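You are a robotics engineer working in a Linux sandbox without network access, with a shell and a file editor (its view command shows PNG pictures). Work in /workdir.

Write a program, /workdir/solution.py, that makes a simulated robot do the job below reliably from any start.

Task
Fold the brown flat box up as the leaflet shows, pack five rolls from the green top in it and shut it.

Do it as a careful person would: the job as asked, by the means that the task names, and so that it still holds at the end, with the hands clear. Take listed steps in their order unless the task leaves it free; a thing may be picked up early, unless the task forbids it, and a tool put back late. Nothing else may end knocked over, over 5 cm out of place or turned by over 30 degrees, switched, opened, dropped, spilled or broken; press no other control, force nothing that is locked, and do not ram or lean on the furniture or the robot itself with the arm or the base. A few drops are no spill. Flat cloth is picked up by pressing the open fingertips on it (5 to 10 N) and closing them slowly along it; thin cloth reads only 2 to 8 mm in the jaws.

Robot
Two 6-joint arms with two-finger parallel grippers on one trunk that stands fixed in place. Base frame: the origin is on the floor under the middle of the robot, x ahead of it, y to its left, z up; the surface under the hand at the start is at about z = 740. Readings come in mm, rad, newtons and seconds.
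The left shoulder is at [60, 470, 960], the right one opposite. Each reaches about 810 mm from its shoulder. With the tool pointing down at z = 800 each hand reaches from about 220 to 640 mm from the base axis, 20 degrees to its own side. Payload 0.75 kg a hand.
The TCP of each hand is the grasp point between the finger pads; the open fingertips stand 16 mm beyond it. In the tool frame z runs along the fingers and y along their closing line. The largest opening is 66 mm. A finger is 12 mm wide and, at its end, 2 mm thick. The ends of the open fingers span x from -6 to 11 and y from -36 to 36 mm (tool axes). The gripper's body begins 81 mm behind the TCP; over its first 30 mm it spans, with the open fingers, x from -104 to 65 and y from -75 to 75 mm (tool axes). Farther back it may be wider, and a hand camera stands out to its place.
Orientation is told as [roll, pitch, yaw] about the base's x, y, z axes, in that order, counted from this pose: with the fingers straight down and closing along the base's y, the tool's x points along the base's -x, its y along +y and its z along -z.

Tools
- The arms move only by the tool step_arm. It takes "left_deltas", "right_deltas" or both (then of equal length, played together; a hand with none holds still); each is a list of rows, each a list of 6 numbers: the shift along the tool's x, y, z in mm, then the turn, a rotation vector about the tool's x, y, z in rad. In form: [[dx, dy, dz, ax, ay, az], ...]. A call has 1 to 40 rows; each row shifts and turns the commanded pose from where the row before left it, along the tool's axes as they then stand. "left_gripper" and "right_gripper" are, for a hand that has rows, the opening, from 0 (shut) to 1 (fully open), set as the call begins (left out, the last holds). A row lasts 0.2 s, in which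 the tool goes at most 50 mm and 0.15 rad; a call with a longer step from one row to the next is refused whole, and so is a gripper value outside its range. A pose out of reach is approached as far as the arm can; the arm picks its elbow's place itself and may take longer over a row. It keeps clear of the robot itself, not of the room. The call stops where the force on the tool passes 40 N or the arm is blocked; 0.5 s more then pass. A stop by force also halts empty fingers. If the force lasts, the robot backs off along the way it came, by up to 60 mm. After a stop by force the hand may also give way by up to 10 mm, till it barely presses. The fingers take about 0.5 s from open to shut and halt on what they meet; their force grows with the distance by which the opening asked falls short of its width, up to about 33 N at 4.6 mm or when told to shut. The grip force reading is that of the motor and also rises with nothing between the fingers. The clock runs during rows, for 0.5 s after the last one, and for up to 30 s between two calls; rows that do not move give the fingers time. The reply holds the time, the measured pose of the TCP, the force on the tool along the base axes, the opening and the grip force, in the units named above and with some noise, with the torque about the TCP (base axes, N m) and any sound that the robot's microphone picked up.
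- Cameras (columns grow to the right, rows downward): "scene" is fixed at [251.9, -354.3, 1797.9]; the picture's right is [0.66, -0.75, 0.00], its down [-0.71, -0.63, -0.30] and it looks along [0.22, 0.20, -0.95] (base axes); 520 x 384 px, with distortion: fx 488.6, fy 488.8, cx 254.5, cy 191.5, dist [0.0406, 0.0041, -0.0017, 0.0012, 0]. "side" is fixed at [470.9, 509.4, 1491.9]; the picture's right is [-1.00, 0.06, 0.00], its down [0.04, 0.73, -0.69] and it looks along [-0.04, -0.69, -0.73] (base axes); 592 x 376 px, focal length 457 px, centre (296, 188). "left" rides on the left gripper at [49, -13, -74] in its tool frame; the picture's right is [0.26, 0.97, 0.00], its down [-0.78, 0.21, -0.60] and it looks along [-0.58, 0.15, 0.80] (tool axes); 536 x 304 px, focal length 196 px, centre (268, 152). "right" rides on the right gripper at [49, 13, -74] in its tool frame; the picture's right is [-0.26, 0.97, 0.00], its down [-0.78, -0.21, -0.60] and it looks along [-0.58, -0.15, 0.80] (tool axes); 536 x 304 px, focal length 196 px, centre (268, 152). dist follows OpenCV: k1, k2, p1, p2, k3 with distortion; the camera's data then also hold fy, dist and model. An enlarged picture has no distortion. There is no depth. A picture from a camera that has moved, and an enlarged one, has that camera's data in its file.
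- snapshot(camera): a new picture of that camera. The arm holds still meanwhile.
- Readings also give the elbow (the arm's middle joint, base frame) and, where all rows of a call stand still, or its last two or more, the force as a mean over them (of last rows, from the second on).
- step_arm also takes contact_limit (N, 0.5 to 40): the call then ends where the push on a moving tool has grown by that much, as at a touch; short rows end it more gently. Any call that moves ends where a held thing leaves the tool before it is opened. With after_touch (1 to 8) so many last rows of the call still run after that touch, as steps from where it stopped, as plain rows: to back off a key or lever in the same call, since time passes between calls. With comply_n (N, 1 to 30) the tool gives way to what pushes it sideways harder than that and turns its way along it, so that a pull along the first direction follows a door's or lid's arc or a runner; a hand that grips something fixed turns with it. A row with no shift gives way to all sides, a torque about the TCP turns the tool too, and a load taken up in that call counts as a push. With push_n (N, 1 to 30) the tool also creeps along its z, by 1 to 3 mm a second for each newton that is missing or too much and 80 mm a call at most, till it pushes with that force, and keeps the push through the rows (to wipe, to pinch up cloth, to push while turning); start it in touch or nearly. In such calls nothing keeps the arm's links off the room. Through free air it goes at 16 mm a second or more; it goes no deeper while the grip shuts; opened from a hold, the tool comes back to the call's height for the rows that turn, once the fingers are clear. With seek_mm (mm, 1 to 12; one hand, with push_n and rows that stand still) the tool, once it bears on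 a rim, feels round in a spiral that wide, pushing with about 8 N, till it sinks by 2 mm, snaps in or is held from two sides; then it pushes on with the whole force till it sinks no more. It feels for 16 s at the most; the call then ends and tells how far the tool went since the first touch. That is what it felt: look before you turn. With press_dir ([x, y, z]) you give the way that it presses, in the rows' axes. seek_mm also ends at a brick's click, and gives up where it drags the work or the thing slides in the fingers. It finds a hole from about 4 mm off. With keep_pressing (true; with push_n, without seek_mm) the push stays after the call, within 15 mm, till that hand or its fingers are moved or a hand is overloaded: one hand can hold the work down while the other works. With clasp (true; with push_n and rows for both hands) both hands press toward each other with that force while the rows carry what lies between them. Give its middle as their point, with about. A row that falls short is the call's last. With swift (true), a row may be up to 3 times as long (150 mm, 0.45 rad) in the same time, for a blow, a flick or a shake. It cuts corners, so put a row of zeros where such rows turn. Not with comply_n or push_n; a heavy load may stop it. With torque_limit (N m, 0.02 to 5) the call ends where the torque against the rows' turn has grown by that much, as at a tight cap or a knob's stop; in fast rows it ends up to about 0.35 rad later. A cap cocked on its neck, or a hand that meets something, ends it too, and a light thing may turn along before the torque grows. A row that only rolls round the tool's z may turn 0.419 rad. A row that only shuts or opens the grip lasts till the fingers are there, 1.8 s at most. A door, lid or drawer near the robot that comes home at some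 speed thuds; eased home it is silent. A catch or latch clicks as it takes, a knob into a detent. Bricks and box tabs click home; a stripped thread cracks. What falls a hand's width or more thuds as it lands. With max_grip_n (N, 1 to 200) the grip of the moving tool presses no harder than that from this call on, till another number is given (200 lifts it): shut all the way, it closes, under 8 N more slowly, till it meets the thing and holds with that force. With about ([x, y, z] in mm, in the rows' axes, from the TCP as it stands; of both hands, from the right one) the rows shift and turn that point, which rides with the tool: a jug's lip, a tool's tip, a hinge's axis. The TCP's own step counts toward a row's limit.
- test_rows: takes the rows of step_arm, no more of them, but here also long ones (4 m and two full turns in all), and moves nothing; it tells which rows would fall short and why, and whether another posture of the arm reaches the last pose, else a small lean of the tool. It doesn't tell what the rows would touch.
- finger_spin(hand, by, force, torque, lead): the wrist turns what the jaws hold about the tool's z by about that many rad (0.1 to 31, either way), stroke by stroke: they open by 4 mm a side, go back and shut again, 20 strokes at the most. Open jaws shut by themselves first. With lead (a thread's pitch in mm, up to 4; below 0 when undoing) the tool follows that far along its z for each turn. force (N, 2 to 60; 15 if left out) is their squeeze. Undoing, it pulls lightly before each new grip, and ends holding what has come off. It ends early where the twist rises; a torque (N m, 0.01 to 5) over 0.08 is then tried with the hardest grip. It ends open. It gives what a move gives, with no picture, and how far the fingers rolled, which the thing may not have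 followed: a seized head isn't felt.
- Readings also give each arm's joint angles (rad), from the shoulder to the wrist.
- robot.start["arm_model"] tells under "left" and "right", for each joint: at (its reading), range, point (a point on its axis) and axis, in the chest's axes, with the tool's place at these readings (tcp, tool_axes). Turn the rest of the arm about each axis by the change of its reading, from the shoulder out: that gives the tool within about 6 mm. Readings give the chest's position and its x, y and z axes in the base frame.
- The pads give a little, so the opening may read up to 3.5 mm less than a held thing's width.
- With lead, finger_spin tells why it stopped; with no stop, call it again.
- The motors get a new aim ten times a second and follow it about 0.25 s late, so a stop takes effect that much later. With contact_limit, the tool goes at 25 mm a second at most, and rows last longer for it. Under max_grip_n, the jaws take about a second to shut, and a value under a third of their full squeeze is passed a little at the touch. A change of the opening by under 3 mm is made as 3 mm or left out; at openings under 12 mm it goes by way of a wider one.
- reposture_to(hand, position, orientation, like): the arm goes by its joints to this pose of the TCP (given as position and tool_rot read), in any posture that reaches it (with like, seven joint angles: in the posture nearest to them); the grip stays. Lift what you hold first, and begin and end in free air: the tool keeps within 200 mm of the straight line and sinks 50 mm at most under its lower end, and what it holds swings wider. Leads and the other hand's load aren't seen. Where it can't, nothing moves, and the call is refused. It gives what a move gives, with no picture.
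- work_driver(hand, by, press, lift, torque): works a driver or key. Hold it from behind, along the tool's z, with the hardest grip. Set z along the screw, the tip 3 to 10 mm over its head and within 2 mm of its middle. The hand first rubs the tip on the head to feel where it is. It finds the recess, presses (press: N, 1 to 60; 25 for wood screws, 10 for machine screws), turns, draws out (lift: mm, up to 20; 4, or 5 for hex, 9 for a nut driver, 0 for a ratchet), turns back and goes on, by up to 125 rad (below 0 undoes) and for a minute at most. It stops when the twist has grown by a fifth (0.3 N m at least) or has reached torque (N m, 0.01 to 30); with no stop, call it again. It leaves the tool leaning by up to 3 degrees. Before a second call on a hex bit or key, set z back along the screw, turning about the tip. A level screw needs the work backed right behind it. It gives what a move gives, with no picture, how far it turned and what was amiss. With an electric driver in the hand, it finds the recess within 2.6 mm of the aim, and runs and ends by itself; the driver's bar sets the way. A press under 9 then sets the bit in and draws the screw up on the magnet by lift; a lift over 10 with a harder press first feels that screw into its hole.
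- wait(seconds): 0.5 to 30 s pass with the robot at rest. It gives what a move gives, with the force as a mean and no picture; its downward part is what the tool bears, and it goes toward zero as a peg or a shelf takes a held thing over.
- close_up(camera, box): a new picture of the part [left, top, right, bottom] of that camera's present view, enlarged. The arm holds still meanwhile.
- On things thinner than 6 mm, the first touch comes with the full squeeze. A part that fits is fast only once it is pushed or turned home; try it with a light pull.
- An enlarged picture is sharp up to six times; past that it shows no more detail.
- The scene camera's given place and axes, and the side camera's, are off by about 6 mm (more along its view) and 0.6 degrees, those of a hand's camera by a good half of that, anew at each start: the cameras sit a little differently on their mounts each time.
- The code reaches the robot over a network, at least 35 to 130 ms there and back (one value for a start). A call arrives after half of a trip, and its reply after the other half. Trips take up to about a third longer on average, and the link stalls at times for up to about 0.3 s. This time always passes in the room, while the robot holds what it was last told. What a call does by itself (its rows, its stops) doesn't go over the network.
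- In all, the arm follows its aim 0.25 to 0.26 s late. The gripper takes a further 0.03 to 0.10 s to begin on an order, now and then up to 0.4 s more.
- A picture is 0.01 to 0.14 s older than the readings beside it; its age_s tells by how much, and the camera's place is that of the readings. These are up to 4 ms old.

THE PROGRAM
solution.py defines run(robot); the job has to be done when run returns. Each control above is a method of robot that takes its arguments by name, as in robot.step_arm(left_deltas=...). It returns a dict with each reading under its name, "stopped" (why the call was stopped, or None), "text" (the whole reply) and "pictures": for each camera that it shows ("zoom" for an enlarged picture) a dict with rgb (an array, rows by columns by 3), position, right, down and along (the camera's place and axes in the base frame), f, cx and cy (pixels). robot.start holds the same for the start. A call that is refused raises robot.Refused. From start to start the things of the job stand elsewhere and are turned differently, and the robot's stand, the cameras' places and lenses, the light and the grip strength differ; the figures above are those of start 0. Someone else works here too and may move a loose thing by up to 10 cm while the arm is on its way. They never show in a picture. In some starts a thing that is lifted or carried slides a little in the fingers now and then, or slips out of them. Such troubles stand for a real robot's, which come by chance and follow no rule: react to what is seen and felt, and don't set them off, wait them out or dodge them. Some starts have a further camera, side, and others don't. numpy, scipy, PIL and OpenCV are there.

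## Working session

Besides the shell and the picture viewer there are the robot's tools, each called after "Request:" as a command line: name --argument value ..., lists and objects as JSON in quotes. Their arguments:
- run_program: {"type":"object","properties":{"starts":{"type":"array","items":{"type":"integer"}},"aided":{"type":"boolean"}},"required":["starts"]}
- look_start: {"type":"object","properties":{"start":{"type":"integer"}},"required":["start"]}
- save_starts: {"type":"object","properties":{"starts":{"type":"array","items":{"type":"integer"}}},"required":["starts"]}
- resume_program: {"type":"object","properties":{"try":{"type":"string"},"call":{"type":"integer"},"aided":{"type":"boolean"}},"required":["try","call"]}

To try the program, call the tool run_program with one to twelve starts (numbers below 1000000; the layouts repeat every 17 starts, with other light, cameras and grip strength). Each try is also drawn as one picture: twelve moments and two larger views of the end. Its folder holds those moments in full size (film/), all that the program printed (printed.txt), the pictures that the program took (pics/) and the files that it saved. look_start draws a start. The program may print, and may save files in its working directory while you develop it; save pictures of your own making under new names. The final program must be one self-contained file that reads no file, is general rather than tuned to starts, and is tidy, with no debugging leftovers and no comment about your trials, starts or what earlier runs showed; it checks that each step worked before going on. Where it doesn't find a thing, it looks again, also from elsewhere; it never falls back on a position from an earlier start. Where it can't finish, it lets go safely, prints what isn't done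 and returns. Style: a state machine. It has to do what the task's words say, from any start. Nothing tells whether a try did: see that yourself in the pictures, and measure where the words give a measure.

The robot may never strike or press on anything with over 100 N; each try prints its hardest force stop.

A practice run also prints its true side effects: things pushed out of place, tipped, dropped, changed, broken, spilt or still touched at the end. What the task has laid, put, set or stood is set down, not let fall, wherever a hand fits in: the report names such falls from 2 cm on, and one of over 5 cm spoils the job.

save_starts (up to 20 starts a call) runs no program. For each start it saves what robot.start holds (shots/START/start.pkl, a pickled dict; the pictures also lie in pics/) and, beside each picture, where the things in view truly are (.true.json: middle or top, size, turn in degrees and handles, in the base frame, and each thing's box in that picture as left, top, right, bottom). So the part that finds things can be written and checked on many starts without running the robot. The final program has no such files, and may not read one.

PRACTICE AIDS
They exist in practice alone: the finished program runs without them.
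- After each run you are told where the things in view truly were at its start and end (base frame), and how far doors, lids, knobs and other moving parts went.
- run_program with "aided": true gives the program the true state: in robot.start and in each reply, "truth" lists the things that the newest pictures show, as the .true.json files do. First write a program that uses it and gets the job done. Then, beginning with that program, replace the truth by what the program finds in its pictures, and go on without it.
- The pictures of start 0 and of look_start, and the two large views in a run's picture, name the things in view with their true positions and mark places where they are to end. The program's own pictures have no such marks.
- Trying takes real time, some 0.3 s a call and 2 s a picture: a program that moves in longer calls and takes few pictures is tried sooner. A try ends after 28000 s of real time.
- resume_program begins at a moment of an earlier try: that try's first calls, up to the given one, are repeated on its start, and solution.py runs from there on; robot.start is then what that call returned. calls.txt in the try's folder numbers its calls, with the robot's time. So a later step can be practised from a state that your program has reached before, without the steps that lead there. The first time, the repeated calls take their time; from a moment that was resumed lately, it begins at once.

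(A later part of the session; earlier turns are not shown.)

```bash
cd /workdir; cat src/5_moves.py; sed -n 1,260p src/6_job.py
```

```text
# ----------------------------------------------------------------------------------------------------------- moves

PRESSED = -0.5
MOST_ROLL = 47
PAD_SLOPE = 5.0
BACK_SLOPE = 24.7
FLAP_ALONG = {"near side": 0, "far side": -45, "near wing": -227, "far wing": -245, "tuck": 0, "rim": 0}


def up(mm):
    return shift(0, 0, mm)


def span(length, pin, fold, roll):
    """With the inner fingertip `pin` before the crease: the opening at which the outer finger meets the flap, and
    how far up its pad the flap's edge is."""
    over = length * sin(fold - roll) - pin * sin(roll) - HALF * cos(roll)
    if fold - roll > 90 - PAD_SLOPE:
        return (pin * sin(fold) + HALF + HALF * cos(fold)) / sin(fold - roll), over
    reach = (length * cos(fold) + pin) * cos(roll) + (length * sin(fold) - HALF) * sin(roll)
    return reach + HALF * sin(fold - roll) - sin(PAD_SLOPE) * over, over


def rest_after(fold):
    """Where a crease springs back to from a fold."""
    return max(0.59 * (fold - 15), 0.0)


class FlapPass:
    """One pass of one hand over a flap: the inner finger pins the card, the outer one rolls the flap up and over.
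    On a flat flap, `outer` (0 to 1) shifts the press from the inner finger to the outer one."""

    def __init__(self, across, name, outer):
        self.across, self.hand, self.name, self.slid = across, across.hand, name, False
        self.length = FLAP_LENGTH[name]
        self.start = max(self.hand.world.fold(name), 0.0)
        extent = span(self.length, 0, self.start, 0)[0]
        self.pin = min(61 - extent, 12 if self.start < 8 else 0.8 * self.length)
        self.width = min(extent + self.pin + (5 if self.start < 38 else 11), OPEN)
        self.outer = outer if self.start < 6 else 0.0
        self.roll = np.interp(self.start, (6, 10, 30), (-2.4, -1.5, 1)) - 1.2 * self.outer

    def over(self, height=None):
        if height is None:
            height = max(self.length * sin(self.start) + 14, 30)
        return self.across.inner(vec(-self.pin, 0, height), self.roll, self.width)

    def lean(self):
        """The lean along the crease that keeps the wrist from lying straight as the hand rolls."""
        def bend(lean):
            poses = (self.across.inner(vec(-20, 0, 30), roll, 2, lean) for roll in range(25, 53, 7))
            return min(0.4, *(0 if (q := joints_for(self.hand.name, pose)) is None else q[4] for pose in poses))
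        return max((0, 10, -10), key=lambda lean: bend(lean) - abs(lean) * 1e-3)

    def draw_in(self):
        """Draws the outer fingertip along the top against the flap's edge, so that the inner one lands as far from
        the crease as the jaws allow. If it stood on the rim, the lip would bend at its second crease instead."""
        hand, at = self.hand, self.across.side * self.width / 2

        def pose(height):
            return self.across.outer(vec(self.width - self.pin, 0, height - HALF), -6.5, self.width)

        down = hand.plan([pose(0)], 3, 0.05) + hand.plan([pose(-1)], 0.5, 0.1, 5, at)
        self.pin += 9
        hand.send(down + hand.plan([pose(-1)], 2, 0.1, 5, at))

    def land(self):
        hand = self.hand
        at = -self.across.side * self.width * np.interp(self.start, (6, 10, 30), (0.25, 0.45, 0.5)) * (1 - self.outer)
        hand.move([self.over()], settle=1)
        hand.move([self.over(5)], step=15, settle=2, tolerance=0.8)
        if self.name == "rim":
            self.draw_in()
        hand.send(hand.plan([self.over(0)], 4, 0.1) + hand.plan([self.over(PRESSED)], 0.3, 0.1, 14, at))
        if not 21 < hand.force < 28:
            hand.push([self.over(PRESSED)], press=np.clip(39 - hand.force, 4, 24), at=at)

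    def fold(self, last):
        """Folds the flap toward `last` as far as this hold allows; gives how far that is."""
        hand, across, length, start = self.hand, self.across, self.length, self.start
        side, lean = across.side, self.lean()
        outward = unit((across.frame[:3, 3] - SHOULDER[hand.name])[:2]) @ across.frame[:2, 0]
        press = min(hand.press, 14) + np.interp(outward, (-0.7, 0, 0.7), (-2, 1, 5))
        tip, pin, pull, first = self.pin, self.pin, 0.0, []
        if start < 38:
            hand.set_width(self.width - 14, rows=1, grip=8)
            tip, pin, pull = -across.inner_tip()[0], hand.width + 0.5 - span(length, 0, start, 0)[0], 3.0
            first = hand.plan([across.inner(vec(-tip - pull, 0, PRESSED), self.roll, hand.width)], 2, 0.025,
                              press, -side * hand.width / 4)
        over = span(length, pin, start, 0)[1]
        most = next((roll for roll in range(MOST_ROLL, 20, -3)
                     if spare_reach(hand.name, across.inner(vec(-tip - 6, 0, 0), roll, 15, lean)) > 12), 20)
        rolls = np.linspace(0, most, 48)
        folds = [a + min(math.degrees(math.asin(min((over + pin * sin(a) + HALF * cos(a)) / length, 1))), 80)
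                 for a in rolls]
        end = last if folds[-1] - most > 43 else min(folds[-1], last)
        pad = most + PAD_SLOPE
        while span(length, pin, end, most)[0] < 3 or (
                end > 140 and (length * cos(end) + pin) * cos(pad) + (length * sin(end) - HALF) * sin(pad) < 0):
            end -= 1

        def at(fold):
            roll = np.interp(fold, folds, rolls)
            width = span(length, pin, fold, roll)[0]
            point = vec(-tip - pull * (1 + min((fold - start) / 40, 1)), 0, PRESSED)
            return across.inner(point, roll, width, lean * np.clip((roll - 12) / 20, 0, 1)), width

        stops = np.linspace(start, end, math.ceil((end - start) / 22) + 1)
        for a, b in zip(stops, stops[1:]):
            width, press = at(b)[1], max(press - max(hand.force - 30, 0) - 1.5 * (a > 60), 6)
            path = hand.plan([at(fold)[0] for fold in np.linspace(a, b, 4)[1:]], 4, 0.035 if a < 25 else 0.06,
                             press, -side * width / 2)
            grip = 5 if self.name == "rim" and a > 30 else 9 if b < 70 else 13
            try:
                hand.send(first + path, max(width - (6 if b < 100 else 1.5), 0), grip)
            except Setback:
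                end = (a + b) / 2
                break
            if self.name == "rim" and a < 6 and hand.width < 61.5:
                end, self.slid = b, hand.grip > 3
                break
            first = []
        tip, pull = -across.inner_tip()[0], 0.0
        hand.push([at(end)[0]], press=4, at=-side * hand.width / 2)
        back = max(rest_after(end), start) - 6
        for fold in np.linspace(end, back, math.ceil((end - back) / 24) + 1)[1:]:
            pose, width = at(fold)
            hand.push([pose], width + 1, FULL_GRIP, step=8, twist=0.1, press=3, at=-side * width / 2)
        hand.send(hand.plan([up(3) @ pose], 2, 0.1) + hand.plan([up(length + 14) @ pose], 25, 0.1))
        return end


FINGERTIP = np.array([(x, y, 0) for x in (-4.65, 4.65) for y in (0, 3.1)])


def ear_pose(hand, name, fold, width=20.0, gap=0.0):
    """One fingertip low on the outer face of an ear that stands at this fold, leaning away from the other hand."""
    s, e = (1 if "far" in name else -1), (1 if "front" in name else -1)
    box, ear = hand.world.box(), panel_frames({PANELS[name][0]: 77, name: fold})[name]
    point, normal = apply(ear, vec(118.5 * s, 126 * e, -HALF)), -ear[:3, 2]
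    lean = turn_deg(EY, s * np.interp(fold, (20, 70, 140), (5, 0, -16)))
    pose = within_reach(hand.name, box @ about(point, lean) @ pointing(point, -90 * e, 24, 180), 19)
    if pose is None:
        raise Setback(f"the {name} is out of reach")
    clear = (-(FINGERTIP * (1, -s * e, 1)) @ (inverse(box) @ pose)[:3, :3].T @ normal).max()
    aside = box[:3, :3] @ (normal * clear + s * gap * EX)
    return frame(pos=aside) @ pose @ shift(0, s * e * width / 2, 0)


def ear_view(name):
    """Where a hand looks at an ear from, in the box's frame."""
    s, e = (1 if "far" in name else -1), (1 if "front" in name else -1)
    return pointing(vec(50 * s - 20, 125 * e, 100), -75 * e, 10)


def lip_point(front, lip, r, off=0.0):
    """A point on the outer face of the rim and inner wall, r from the rim's crease (the front crease's frame)."""
    return (WALL * xz(front) + RIM * xz(front + min(0.75 * lip, 90)) + (r - RIM) * xz(front + lip)
            + (HALF + off) * xz(front + lip - 90))


def front_folds(front, lip):
    rim = min(0.75 * lip, 82)
    return {"front": front, "rim": rim, "inner": lip - rim}


def side_pose(box, name, r, fold, out=0.0, lift=0.0):
    """The right hand astride a side wall, r from its crease, leaning to the back."""
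    s = 1 if "far" in name else -1
    tip = vec(s * (106.5 + r * cos(fold) + out), -25, r * sin(fold) + lift)
    return box @ about(tip, turn_deg(EY, s * (90 - fold))) @ pointing(tip, 90, 25, 180)


def paddle(across, back, lid, at=134.0, width=OPEN):
    """The back of the inner finger under the lid, `at` from its crease."""
    roll = -45
    end = WALL * xz(back) + LID * xz(back + lid) + HALF * xz(back + lid - 90)
    tip = end - (LID - at) * xz(max(back + lid, 90 + BACK_SLOPE + roll))
    return across.inner(tip + 3.1 * xz(roll) * np.clip((160 - back - lid) / 50, 0, 1), roll, width)


def poke(across, y, z, roll=-50):
    """Shut fingertips that come from before the front wall, at a point of the box's middle plane."""
    return across.inner(vec(y - 81.6, 0, z - HALF) + 3.1 * xz(roll), roll, 0)


def tuck_face(rise, fold, r, off=0.0):
    """y and z of a point on the tuck flap's outer face, with the lid risen by an angle from shut."""
    way = rise - fold
    return (vec(-81.6 + LID * cos(rise), 54.2 + LID * sin(rise)) + r * vec(cos(way), sin(way))
            + (HALF + off) * vec(-sin(way), cos(way)))


def roll_hold(hand, point, tilt, others, floor=TABLE_Z, fits=None):
    """The pose in which a hand, so much tilted, has a roll with its fingers clear of the other rolls, or None."""
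    if np.linalg.norm(point - SHOULDER[hand][:2]) > 600 + HAND * sin(tilt):
        return None
    outward = bearing(point - SHOULDER[hand][:2])
    for toward in outward + np.array(sorted(range(-85, 91, 5), key=abs)):
        pose = pointing(vec(*point, floor + 13), toward, tilt) @ shift(0, 0, 6)
        fingers = apply(pose, [(TIP[0], side * 39, 8) for side in (1, -1)])[:, :2]
        if (all(np.linalg.norm(fingers - other, axis=1).min() > ROLL_RADIUS + 15 for other in others)
                and (fits is None or fits(pose)) and all(is_handy(hand, up(z) @ pose) for z in (0, 65))):
            return pose
    return None


def clear_of_walls(box, pose):
    """Whether the open fingers stay off the walls of the box as the tool comes straight down to a pose."""
    fingers = apply(inverse(box) @ pose, [finger_section(side, 62, back) for side in (1, -1) for back in (0, 25, 48)])
    return (np.abs(fingers[..., 0]) < 106).all() and (np.abs(fingers[..., 1] + 2.5) < 75).all()
# ------------------------------------------------------------------------------------------------------------- job

PARKED = {"left": frame(DOWN, (300, 430, 1000)), "right": frame(DOWN, (300, -600, 1000))}
SIDES_PLACE = on_table(420, -255)
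FOLDING_PLACE = on_table(395, -85)
ROLL_AREA = (220, -260), (700, 340)
ROLL_SEATS = ((48, -43), (-48, -43), (48, 37), (-48, 37), (0, -3))
EARS = {end: [f"{side} {end} ear" for side in ("near", "far")] for end in ("back", "front")}
EAR_SWEEP = 168
LOCKING_HOLD = -57
OVER_ROLLS, OVER_WALLS = 27, 62
LID_FLAPS = {"near wing": (93, 165), "far wing": (93, 165), "tuck": (55, 125)}
LOCKED = {**front_folds(90, 180), "near side": 89, "far side": 89, "near front ear": 90, "far front ear": 90}
OPEN_FRONTS = [front_folds(front, lip) for front in range(0, 67, 6) for lip in range(0, 73, 8)]
OPEN_FRONTS += [{"front": front, "rim": rim, "inner": inner}
                for front in range(30, 67, 6) for rim in (20, 36, 50) for inner in (44, 56, 68)]
FRONT_OPTIONS = OPEN_FRONTS + [front_folds(90, 180)]
LOCK_OPTIONS = [{**LOCKED, **option, "near side": 76, "far side": 76} for option in OPEN_FRONTS] + [LOCKED]
LIP_OPTIONS = [{"rim": rim, "inner": inner} for rim in range(30, 81, 10) for inner in range(10, 81, 10)]
LID_GUESSES = [{"back": back, "lid": lid} for back, lid in ((0, 0), (24, 0), (45, 15), (52, 47), (88, 90))]
LID_OPTIONS = [{"back": back, "lid": lid} for back in range(0, 91, 6) for lid in range(0, 97, 6)]


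def options_for(name):
    return [{name: fold} for fold in range(0, 101, 3)]


class Job:
    """The state machine. Each state does one step, checks it and gives the next state."""

    def __init__(self, robot):
        self.robot, self.world = robot, World()
        self.left, self.right = (Hand(name, robot, self.world) for name in ("left", "right"))
        self.left.other, self.right.other = self.right, self.left
        self.scene = View("scene", robot.start["pictures"]["scene"])
        self.rolls, self.green, self.packed = [], None, []
        self.pinning, self.packing_place = None, None

    # ---- looking

    def park(self, *hands):
        for hand in hands or (self.left, self.right):
            if apart(hand.goal, PARKED[hand.name])[0] > 20:
                hand.travel(PARKED[hand.name], OPEN, above=230)

    def scene_view(self, points=None):
        """A picture from the scene camera, enlarged to the part that holds the points if there are any."""
        if points is None:
            picture = self.robot.snapshot(camera="scene")["pictures"]["scene"]
        else:
            self.scene.pose = self.world.camera(self.scene)
            at = self.scene.project(points)
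            part = np.clip([*at.min(0), *at.max(0)], 0, [*self.scene.size] * 2)
            picture = self.robot.close_up(camera="scene", box=[int(v) for v in part])["pictures"]["zoom"]
        view = View("scene", picture)
        view.pose = self.world.camera(view)
        return view

    def box_view(self):
        return self.scene_view(apply(self.world.box(), level_grid((-190, -360), (191, 221), 20, 40).reshape(-1, 3)))

    def locate(self, yaws, guesses=({},)):
        """Finds the box anywhere in the scene camera's picture, with the best of some guesses at its folds."""
        self.park()
        view = self.scene_view()
        near = self.world.x[:2] if self.world.x[:2].any() else vec(450, -200)
        found = [(*find_box(view, {**self.world.folds(), **guess}, near, yaws), guess) for guess in guesses]
        place, quality, guess = max(found, key=lambda entry: entry[1])
        if quality < 0.3:
            raise Setback("the box is not in the picture")
        for index, (value, sigma) in enumerate(zip(place, (20, 20, 0.06))):
            self.world.reset(index, value, sigma)
        self.world.expect(guess, 8)
        self.world.see(view)

    def observe(self, hand, options=(), slack=4.0, earlier=()):
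        """Looks at the box with a hand's camera; it may have slid by about `slack` since the last look."""
        self.world.loosen(slack, slack / 4)
        view = hand.look()
        if not (self.world.see(view, options, 12, earlier) or self.world.see(view, options, 40, earlier)):
            raise Setback("the box does not look as expected")
        return view

    def look_from(self, hand, pose, options=(), slack=4.0, above=110, earlier=()):
        pose = within_reach(hand.name, pose)
        if pose is None:
            raise Setback("the box is out of reach")
        hand.travel(pose, OPEN, above)
        return self.observe(hand, options, slack, earlier)

    def calibrate(self, hand, centre, views):
        """Looks at the box in several postures, which tells how far off the arm's joints read."""
        for offset, toward, tilt, spin in views:
            tip = apply(self.world.box(), centre) + offset
            back = unit((SHOULDER[hand.name] - tip) * (1, 1, 0))
            while spare_reach(hand.name, pointing(tip, toward, tilt, spin)) < 20:
                tip = tip + 10 * back
            self.look_from(hand, pointing(tip, toward, tilt, spin), slack=0.3)

    def list_rolls(self):
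        """Finds the rolls on the green top and maps where the top is free."""
        self.park()
        grid = level_grid(*ROLL_AREA, 5, TABLE_Z)
        views = [self.scene_view(grid[::10, ::10].reshape(-1, 3))]
        self.left.travel(pointing(vec(500, 230, TABLE_Z + 220)), OPEN)
        views.append(self.left.look())
        self.rolls, green = [], np.zeros(grid.shape[:2], bool)
        for view in views:
            if len(self.rolls) + len(self.packed) < ROLLS:
                self.rolls += [roll for roll in find_rolls(view, *ROLL_AREA) if not self.in_box(roll)
                               and all(np.linalg.norm(roll - other) > 45 for other in self.rolls)]
            card, seen = view.from_above(view.card, grid)
            green |= (card < -0.3) & seen
        for roll in self.rolls:
            green |= np.linalg.norm(grid[..., :2] - roll, axis=2) < ROLL_RADIUS + 14
        green = cv2.morphologyEx(green.astype(np.uint8), cv2.MORPH_CLOSE, np.ones((3, 3), np.uint8))
        margin = 5 * cv2.distanceTransform(green, cv2.DIST_L2, 5)
        self.green = [grid[margin > least][:, :2] for least in (ROLL_RADIUS + 10, ROLL_RADIUS - 2)]

    def rolls_in_box(self):
        view = self.look_from(self.left, self.world.box() @ pointing(vec(-40, 85, 125), -70, 5))
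        middle = self.world.x[:2]
        return [roll for roll in find_rolls(view, middle - 110, middle + 110, TABLE_Z + CARD, 1.0)
                if self.in_box(roll)]

    def box_is_at(self, place, mm, degrees):
        return np.less(apart(self.world.box(), place), (mm, degrees)).all()

    def in_box(self, point):
        return (np.abs(apply(inverse(self.world.box()), vec(*point, 0))[:2]) < (106, 81)).all()

    # ---- holding and shifting the box

    def pin(self, hand):
        """Holds the base down with a hand's open fingertips, leaning away from the other hand."""
        if self.pinning is hand:
            return
        self.unpin()
        end = -1 if hand is self.right else 1

        def pose(height):
            return self.world.box() @ pointing(vec(0, 68 * end, height + 2.3), -90 * end, 28, 180)

        hand.other.travel(self.world.box() @ pointing(vec(0, -200 * end, 110), 90 * end, 20))
        hand.travel(pose(90), 46, settle=1, tolerance=3)
        hand.move([pose(10)], step=25, settle=1)
        self.pinning = hand
        hand.send(hand.plan([pose(2)], 4, 0.1) + hand.plan([pose(1)], 0.3, 0.1, 22))

    def unpin(self):
        hand, self.pinning = self.pinning, None
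        if hand:
            start = hand.goal
            hand.send(hand.plan([up(5) @ start], 2, 0.1) + hand.plan([up(95) @ start], 30, 0.1))

    def drag_blank(self):
        """Shifts and turns the flat blank, with the fingertips pressed on it, until its near side lies handy."""
        hand = self.right
        for _ in range(4):
            turned = on_table(*self.world.x[:2], np.clip(self.world.x[2], -0.15, 0.5))
            nearest = apply(turned, np.vstack(list(CORNERS.values())))[:, 0].min()
            by = max(266 - apply(turned, vec(-160, 0, 0))[0], min(200 - nearest, 0))
            askew = apart(turned, self.world.box())[1] > 9
            if -30 < by < 10 and not askew:
                return

            def pose(height, k=0.0):
                held = pointing(vec(0, -230 if askew else -40, height))
                return between(self.world.box(), shift(by, 0, 0) @ turned, k) @ held

            self.look_from(hand, pose(70))
            hand.move([pose(10)], step=20)
            hand.send(hand.plan([pose(2)], 4, 0.1) + hand.plan([pose(1)], 0.5, 0.1, 10)
                      + hand.plan([pose(1, k) for k in (0.3, 0.6, 1)], 12, 0.05, 10)
                      + hand.plan([pose(5, 1)], 2, 0.1) + hand.plan([pose(70, 1)], 30, 0.1))
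            self.locate(self.world.x[2] + np.radians(np.arange(-60, 61, 4)))

    def bring(self, goal, mm=14, degrees=4):
        """Slides the box by its near side wall until it stands at the goal."""
        hand = self.right
        for _ in range(3):
            if self.box_is_at(goal, mm, degrees):
                return
            self.unpin()
            self.park(self.left)
            across, fold = Across(hand, "near side"), max(self.world.fold("near side"), 84)

            def pose(width, lift=0.0):
                return up(lift) @ across.middle(36 * xz(fold) - HALF * EZ, fold - 90, width)

            hand.travel(pose(40, 45), 40)
            self.observe(hand)
            hand.move([pose(40)], step=15, settle=1)
            hand.push([pose(2)], 0)
            start = self.world.box()
            path = [between(start, goal, k) @ inverse(start) @ pose(2, 1.5) for k in np.linspace(0, 1, 6)]
            hand.push(path + [up(-1.5) @ path[-1]], step=20, twist=0.06)
            self.world.moved_to(goal)
            hand.set_width(40, rows=1)
            hand.move([pose(40, 70)])
            self.observe(hand, slack=8)
        raise Setback("the box does not come to its place")

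    def hold_front(self, along, lean, height=14):
        """Takes the locked front wall in the left hand's jaws."""
        hand = self.left
        across = Across(hand, "front", along, lean)
        hand.travel(across.middle(vec(-3.5, 0, 75), 0, 36), 36)
        self.observe(hand)
        hand.move([across.middle(vec(-3.5, 0, height), 0, 36)], step=15, settle=1)
        hand.set_width(0)
        if not 5 < hand.width < 14:
            raise Setback("the front wall is not in the jaws")

    def let_front_go(self):
        self.left.push([self.left.goal] * 2, 34, FULL_GRIP)
        self.left.move([up(65) @ self.left.goal])

    # ---- folding

    def measure_flap(self, across, name):
        """Gives a flap's fold, seen from high up outside its crease and from inside."""
        views = []
        for out, height, back, slack in ((50, 190, 50, 12), (-55, 110, 60, 0.5)):
            pose = across.middle(vec(out, 0, height), 0, OPEN) @ shift(back, 0, 0)
            views.append(self.look_from(across.hand, pose, options_for(name), slack, earlier=views))
        return self.world.fold(name)

    def fold_flap(self, name, enough, last):
        """Folds a flap over with the right hand, pass by pass, until it stays up by itself."""
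        hand, reached, outer = self.right, 0.0, 0.0
        for _ in range(10):
            across = Across(hand, name, FLAP_ALONG[name])
            if self.measure_flap(across, name) >= enough - (6 if reached > last - 5 else 0):
                return
            work = FlapPass(across, name, outer)
            hand.move([work.over(70), work.over()], work.width)
            self.observe(hand, slack=0.5)
            work = FlapPass(across, name, outer)
            work.land()
            reached = work.fold(last)
            outer = np.clip(outer + (-0.25 if work.slid else 0.4), -0.5, 1.2)
            self.world.expect({name: max(rest_after(reached), work.start)}, 10)
            self.world.expect({part: max(self.world.fold(part), 0) for part in carried_by([name]) - {name}}, 1.5)
        raise Setback(f"the {name} does not stay up")

    def sweep_ear(self, hand, name):
        """Turns an ear in, far past its place. The finger pushes low, so that the side wall doesn't give instead."""
        def pose(fold):
            return ear_pose(hand, name, fold)

        astride = ear_pose(hand, name, 0, OPEN, 32)
        hand.travel(up(65) @ astride, OPEN)
        self.observe(hand, slack=1)
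        hand.move([up(10) @ ear_pose(hand, name, 0, OPEN, 32)], step=20, settle=1, tolerance=2)
        hand.push([ear_pose(hand, name, 0, gap=6)], 20, step=4, settle=1)
        for folds in np.split(np.linspace(0, EAR_SWEEP, 18), 6):
            hand.push([pose(fold) for fold in folds], step=6)
        hand.push([pose(EAR_SWEEP + 6)], step=8)
        hand.push([pose(fold) for fold in np.linspace(EAR_SWEEP, 75, 6)] + [up(75) @ pose(75)], step=15)
```

```bash
cd /workdir; sed -n 260,560p src/6_job.py
```

```text
        hand.push([pose(fold) for fold in np.linspace(EAR_SWEEP, 75, 6)] + [up(75) @ pose(75)], step=15)
        self.world.expect({name: 85, PANELS[name][0]: 72}, 6)

    def turn_ears_in(self, hand, end):
        self.bring(FOLDING_PLACE, 20, 6)
        self.pin(hand.other)
        for name in EARS[end]:
            for _ in range(3):
                if self.world.fold(name) > 72:
                    break
                self.sweep_ear(hand, name)
                self.look_from(hand, self.world.box() @ ear_view(name), options_for(name))
            else:
                raise Setback(f"the {name} does not stay in")

    def look_at_front(self):
        """Gives the folds of the front wall and of its lip, the rim with the inner wall."""
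        across = Across(self.left, "front")
        self.look_from(self.left, across.outer(vec(75, 0, 120), -5) @ shift(45, 0, 0), FRONT_OPTIONS)
        return max(self.world.fold("front"), 0), max(self.world.fold("rim") + self.world.fold("inner"), 0)

    def lift_front(self, front, lip):
        """Goes under the raised lip and carries the front wall upright."""
        hand = self.left
        across = Across(hand, "front")

        def outer(point):
            return across.outer(point, -35)

        depth = min((lip_point(front, lip, 57.5)[2] - 2) / sin(50), 32)
        path = [lip_point(front + b, l, 57.5) - depth * xz(max(front + b + l, 50)) for b, l in ((0, lip), (0, 35), (5, 50))]
        hand.travel(outer(path[0] + vec(45, 0, 25)), OPEN)
        hand.move([outer(path[0] + vec(20, 0, 1)), outer(path[0] + vec(4, 0, 0))], step=10, settle=1)
        rise = ((10, 45, 20), (20, 42, 14), (35, 38, 14), (50, 36, 14), (65, 36, 14), (80, 36, 14), (94, 36, 14))
        path += [lip_point(*stage) for stage in rise if stage[0] > front + 5]
        hand.push([outer(point) for point in path], step=5)
        back = lip_point(70, 30, 14), lip_point(50, 25, 14), lip_point(45, 22, 14, 25), lip_point(45, 22, 70, 45)
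        hand.push([outer(point) for point in back], step=10)
        self.world.expect(front_folds(40, 24), 10)
        self.world.expect({name: self.world.fold(name) - 5 for name in ("near side", "far side")}, 6)

    def hold_side(self, name, press=0):
        """Takes a side wall in the right hand's jaws and holds it a little past upright."""
        hand, box = self.right, self.world.box()
        hand.travel(side_pose(box, name, 30, 90, 9, 45), 48, above=90)
        hand.move([side_pose(box, name, 30, 90, 9)], step=15, settle=1)
        hand.push([side_pose(box, name, 30, 90, 4)] + [side_pose(box, name, 30, 94)] * 2, 0)
        if press:
            hand.push([side_pose(box, name, 29.5, 94)], step=0.2, press=press)

    def let_side_go(self, name):
        hand, box = self.right, self.world.box()
        hand.push([side_pose(box, name, 30, 92)])
        hand.set_width(30, rows=1)
        hand.move([side_pose(box, name, 30, 90, 0, 50)])

    def roll_lip_over(self):
        """Pushes the front wall up against the ears, turns its lip inward and sets the sides upright."""
        hand = self.left
        across, lip = Across(hand, "front", -35, -10), self.world.fold("rim") + self.world.fold("inner")

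        def pose(point, roll, width):
            return across.inner(point + 3 * xz(roll), roll, width)

        def fold_to(stages, width):
            hand.push([pose(lip_point(b, l, 33), roll, width) for b, l, roll in stages], width,
                      step=4, settle=1, tolerance=2)

        hand.travel(pose(vec(140, 0, 45), -42, 4), 4, above=150)
        self.unpin()
        self.hold_side("near side", press=7)
        if lip < 60:
            hand.move([pose(vec(122, 0, 22), -42, 4)], step=15, settle=1)
            hand.push([pose(vec(90, 0, 24), -42, 4), pose(lip_point(30, lip, 33), -42, 4)], step=6)
            fold_to(((45, lip, -44), (65, max(lip, 25), -42), (85, max(lip, 30), -36)), 4)
            fold_to(((92, max(lip, 40), -32), (92, 60, -30)), 50)
            fold_to(((92, 82, -28),), 50)
        else:
            hand.move([across.outer(vec(140, 0, 40), -42), across.outer(vec(70, 0, 24), -42)], OPEN, step=15, settle=1)
            hand.push([across.outer(vec(1, 0, 28), -42)], step=4, settle=1)
            hand.push([across.outer(vec(1, 0, 36), -28, 46)], 46, step=4)
        self.let_side_go("near side")
        self.hold_side("far side")
        self.let_side_go("far side")
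        self.world.expect({**LOCKED, **front_folds(90, 82)}, 3)
        self.observe(self.right, LIP_OPTIONS)

    def push_lip_down(self):
        """Leads the inner wall down to the front wall; where its edge jams, the jaws are rolled to lift it."""
        hand = self.left
        across, press = Across(hand, "front", LOCKING_HOLD), 3.0

        def lead(fold, roll, r):
            point = lip_point(90, fold, r) + 3 * xz(roll) * np.clip((150 - fold) / 40, 0, 1)
            top = vec(HALF, 0, WALL) - point
            width = max(top[0] / cos(roll), top @ xz(roll - PAD_SLOPE))
            pose = across.inner(point, roll, width, np.interp(roll, (-20, 0), (-10, -22)))
            hand.push([pose], width if fold < 180 else 0, FULL_GRIP, step=4, twist=0.06, press=press,
                      at=-across.side * width / 2 * (fold < 150))
            return np.clip(press + 0.35 * (hand.pose[2, 3] - pose[2, 3]), -2, 9)

        def squeeze():
            width = max(hand.width + 6, 16)
            hand.push([across.inner(vec(-3.5 - width / 2, 0, 18), 0, width, -22)], width, twist=0.06, settle=1,
                      tolerance=4)
            hand.set_width(0, rows=3)

        for stage in ((92, -25, 36), (112, -20, 37), (130, -14, 38), (145, -8, 39), (160, -3, 40), (180, 0, 40)):
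            press = lead(*stage)
        squeeze()
        for _ in range(2):
            if hand.width > 13:
                for stage in ((154, 6, 50), (160, 14, 52), (180, 14, 52)):
                    press = lead(*stage)
                squeeze()
        if hand.width > 13:
            raise Setback("the inner wall does not come to the front wall")

    def press_tabs_home(self):
        """Presses on the ridge of the two front walls while the left hand works them, until the tabs click."""
        hand = self.right

        def pose(y, z):
            return self.world.box() @ pointing(vec(88, y + 0.6, z + 0.5), 90, 26, 202)

        def on_ridge():
            return hand.pose[2, 3] > pose(80, 51)[2, 3]

        self.world.expect(LOCKED, 0.5)
        self.world.expect({"rim": 70, "inner": 110}, 4)
        for y in (79, 82, 76):
            self.look_from(hand, pose(66, 100), slack=8)
            hand.move([pose(y, 63)], 0, step=6, settle=3, tolerance=1.5)
            hand.send(hand.plan([pose(y, 57)], 1.5, 0.1) + hand.plan([pose(y, 56)], 0.3, 0.1, 6))
            for z, press in ((55, 15), (54.7, 19), (54.4, 22)):
                if on_ridge() and self.clicks < 2:
                    with contextlib.suppress(Setback):
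                        hand.push([pose(y, z)], step=0.15, press=press)
                if on_ridge() and self.clicks < 2:
                    self.work_walls()
            hand.drop_plans()
            hand.move([hand.pose @ shift(0, 0, -back) for back in (2, 4, 60)], step=15)
            if self.clicks >= 2:
                break
        hand.move([pose(20, 115)])

    def work_walls(self):
        """Rolls the jaws that hold the two front walls, which drags the inner one down, and takes a new grip."""
        hand, held = self.left, self.left.goal
        for roll in (6, 12):
            hand.push([about(held[:3, 3], turn_deg(self.world.box()[:3, 0], roll)) @ held], twist=0.03, press=4)
            if self.clicks >= 2:
                return
        hand.push([hand.goal] * 2, 20)
        hand.push([held], twist=0.08)
        hand.set_width(0, rows=3)

    @property
    def clicks(self):
        return self.left.clicks + self.right.clicks

    # ---- lid

    def swing_lid_up(self, across, low):
        """Goes under the open lid and carries it over the upright back wall."""
        hand = self.right
        hand.move([paddle(across, low, 0, width=20)], step=16)
        rise = [stage for stage in ((25, 4), (33, 7), (42, 9), (52, 11), (62, 12), (72, 12), (82, 12), (90, 13))
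                if stage[0] > low + 5]
        hand.push([paddle(across, *stage, width=np.interp(stage[0], (25, 55), (20, OPEN))) for stage in rise], OPEN,
                  step=14)
        for stages in (((22, 122), (29, 100), (35, 76)), ((40, 58), (46, 53))):
            hand.push([paddle(across, 90, lid, at) for lid, at in stages], step=8, settle=1)

    def push_back_wall_up(self, across, back, lid):
        """Sets the back wall upright under a lid that is folded already, and slides one finger up onto the lid."""
        hand = self.right
        path = [across.inner(44 * xz(fold) + 4.5 * EX, -45, 20) for fold in np.linspace(back - 30, 91, 6)]
        hand.move([shift(*across.frame[:3, 0] * 50) @ path[0], path[0]], step=25, settle=1)
        hand.push(path, step=5, settle=1)
        hand.push([across.inner(vec(3, 0, WALL + 2), -45, 20)], step=3)
        for at, width in ((8, 20), (22, 35), (36, 50), (50, OPEN)):
            hand.push([paddle(across, 90, lid + 4, at, width)], width, step=5)

    def lower_lid(self, across, rise):
        """Presses the lid down, as hard as its wings need, until it is open by this angle; gives the angle reached."""
        hand, goal, press = self.right, paddle(across, 90, 90 - rise, 48), self.right.press
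        fingertip = TIP - across.side * OPEN / 2 * EY
        for _ in range(4):
            hand.push([goal], step=3, press=press, at=-across.side * OPEN / 2)
            miss = (apply(hand.pose, fingertip) - apply(goal, fingertip)) @ across.frame[:3, :3] @ xz(90 - rise)
            if miss < 1.5 or press >= 18:
                break
            press = min(press + 0.6 * miss, 18)
        return rise + math.degrees(miss / 48)

    def tuck_in(self, front, behind, rise):
        """Holds the tuck flap bent in while the lid comes down, until its end is behind the front wall."""
        hand, tuck = self.left, self.world.fold("tuck")
        hand.move([poke(front, 115, 50), poke(front, 115, 105), poke(front, *tuck_face(rise, tuck, 32, 10))],
                  step=15, settle=1)
        for folds in ((tuck, 80, 100), (118,)):
            hand.push([poke(front, *tuck_face(rise, fold, 32)) for fold in folds], step=6, settle=1)
        for aim, fold, r in ((20, 118, 30), (16, 114, 27), (12, 108, 22)):
            rise = max(self.lower_lid(behind, aim), 12)
            hand.push([poke(front, *tuck_face(rise, fold, r))], step=4)
        hand.move([poke(front, 100, 68), poke(front, 130, 100)], step=15)

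    # ---- rolls

    def hold_for(self, hand, point, tilt, others):
        """The pose in which a hand has a roll at a point of the top or of the box, or None."""
        if not self.in_box(point):
            return roll_hold(hand.name, point, tilt, others)
        return roll_hold(hand.name, point, tilt, others, TABLE_Z + CARD,
                         lambda pose: clear_of_walls(self.world.box(), pose))

    def plan_carry(self, hand, roll, spots, others):
        """The least tilted poses to take a roll and to put it on the first of the spots within reach, or None."""
        for tilt in range(0, 41, 4):
            take = self.hold_for(hand, roll, tilt, others)
            for spot in () if take is None else spots:
                put = self.hold_for(hand, spot, tilt, others)
                if put is not None:
                    return take, put, spot
        return None

    def carry(self, hand, roll, spots, others):
        """Takes a roll, carries it no higher than it must and sets it down on one of the spots; gives that spot."""
        aimed = None
        for _ in range(5):
            plan = self.plan_carry(hand, roll, spots, others)
            if plan is None:
                raise Setback("a roll cannot be carried to its place")
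            take, put, spot = plan
            if aimed is not None and np.linalg.norm(roll - aimed) < 20:
                break
            hand.travel(up(55 if self.in_box(roll) else 45) @ take, OPEN, above=100)
            seen = [found for found in find_rolls(hand.look(), roll - 110, roll + 110, take[2, 3] - 23, 1.0)
                    if all(np.linalg.norm(found - other) > 25 for other in others)]
            if not seen:
                raise Setback("a roll is not where it was")
            aimed, roll = roll, min(seen, key=lambda found: np.linalg.norm(found - roll))
        else:
            raise Setback("a roll does not stay where it is")
        hand.move([up(22) @ take], settle=1, tolerance=2)
        hand.move([take], step=15, settle=1)
        hand.set_width(0)
        if not 48 < hand.width < 57:
            raise Setback("the roll is not in the jaws")
        high = up(hand.pose[2, 3] - take[2, 3])
        hand.taken_at, put = high @ take, high @ put
        if self.in_box(spot) and not self.in_box(roll):
            self.lift_over_wall(hand, put, spot)
        else:
            hand.travel(up(OVER_ROLLS) @ put, above=OVER_ROLLS + 23, settle=1, tolerance=2)
        self.set_down(hand, put)
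        return spot

    def lift_over_wall(self, hand, put, spot):
        """Brings a roll low up to the box, sees that the box is still there and lifts the roll over the front wall."""
        box = self.world.box()
        local = apply(inverse(box), vec(*spot, 0))

        def pose(y, z):
            return frame(pos=box[:3, :3] @ vec(-0.4 * local[0], y - local[1], z)) @ put

        hand.travel(pose(145, OVER_ROLLS), above=OVER_ROLLS + 23)
        view = self.box_view()
        if outline_clash(view, self.world.box_in(view), panel_frames(self.world.folds())) > 0.5:
            raise Setback("the box has been moved")
        over = [pose(140, OVER_WALLS - 8), pose(130, OVER_WALLS), pose(12, OVER_WALLS), pose(12, OVER_ROLLS)]
        hand.move(over + [up(OVER_ROLLS) @ put], step=40, settle=1, tolerance=2)

    @staticmethod
    def set_down(hand, pose):
        hand.move([up(1) @ pose], step=15, settle=1)
        if hand.pose[2, 3] > pose[2, 3] + 11:
            raise Setback("something is in the roll's way")
        hand.taken_at, held = None, hand.width > 46
        hand.set_width(60, rows=1)
        hand.move([up(70) @ pose])
        if not held:
            raise Setback("the roll has slipped from the jaws")

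    def shift_roll(self, hand, index, allowed, cost):
        """Carries a roll low over the top to the best of the allowed spots that is free."""
        others = self.rolls[:index] + self.rolls[index + 1:]
        spots = [spot for area in self.green for spot in sorted(filter(allowed, area), key=cost)
                 if all(np.linalg.norm(spot - other) > 63 for other in others)]
        self.rolls[index] = self.carry(hand, self.rolls[index], spots, others)

    @staticmethod
    def is_aside(point, margin=0):
        return (point - margin > (270, 165)).all() and np.linalg.norm(point - SHOULDER["left"][:2]) + margin < 650

    def put_rolls_aside(self):
        """Brings all rolls on the top to the left, off the place where the box is folded and near the left hand."""
        for index in sorted(range(len(self.rolls)), key=lambda i: -self.rolls[i][1]):
            if self.is_aside(self.rolls[index]):
                continue
```

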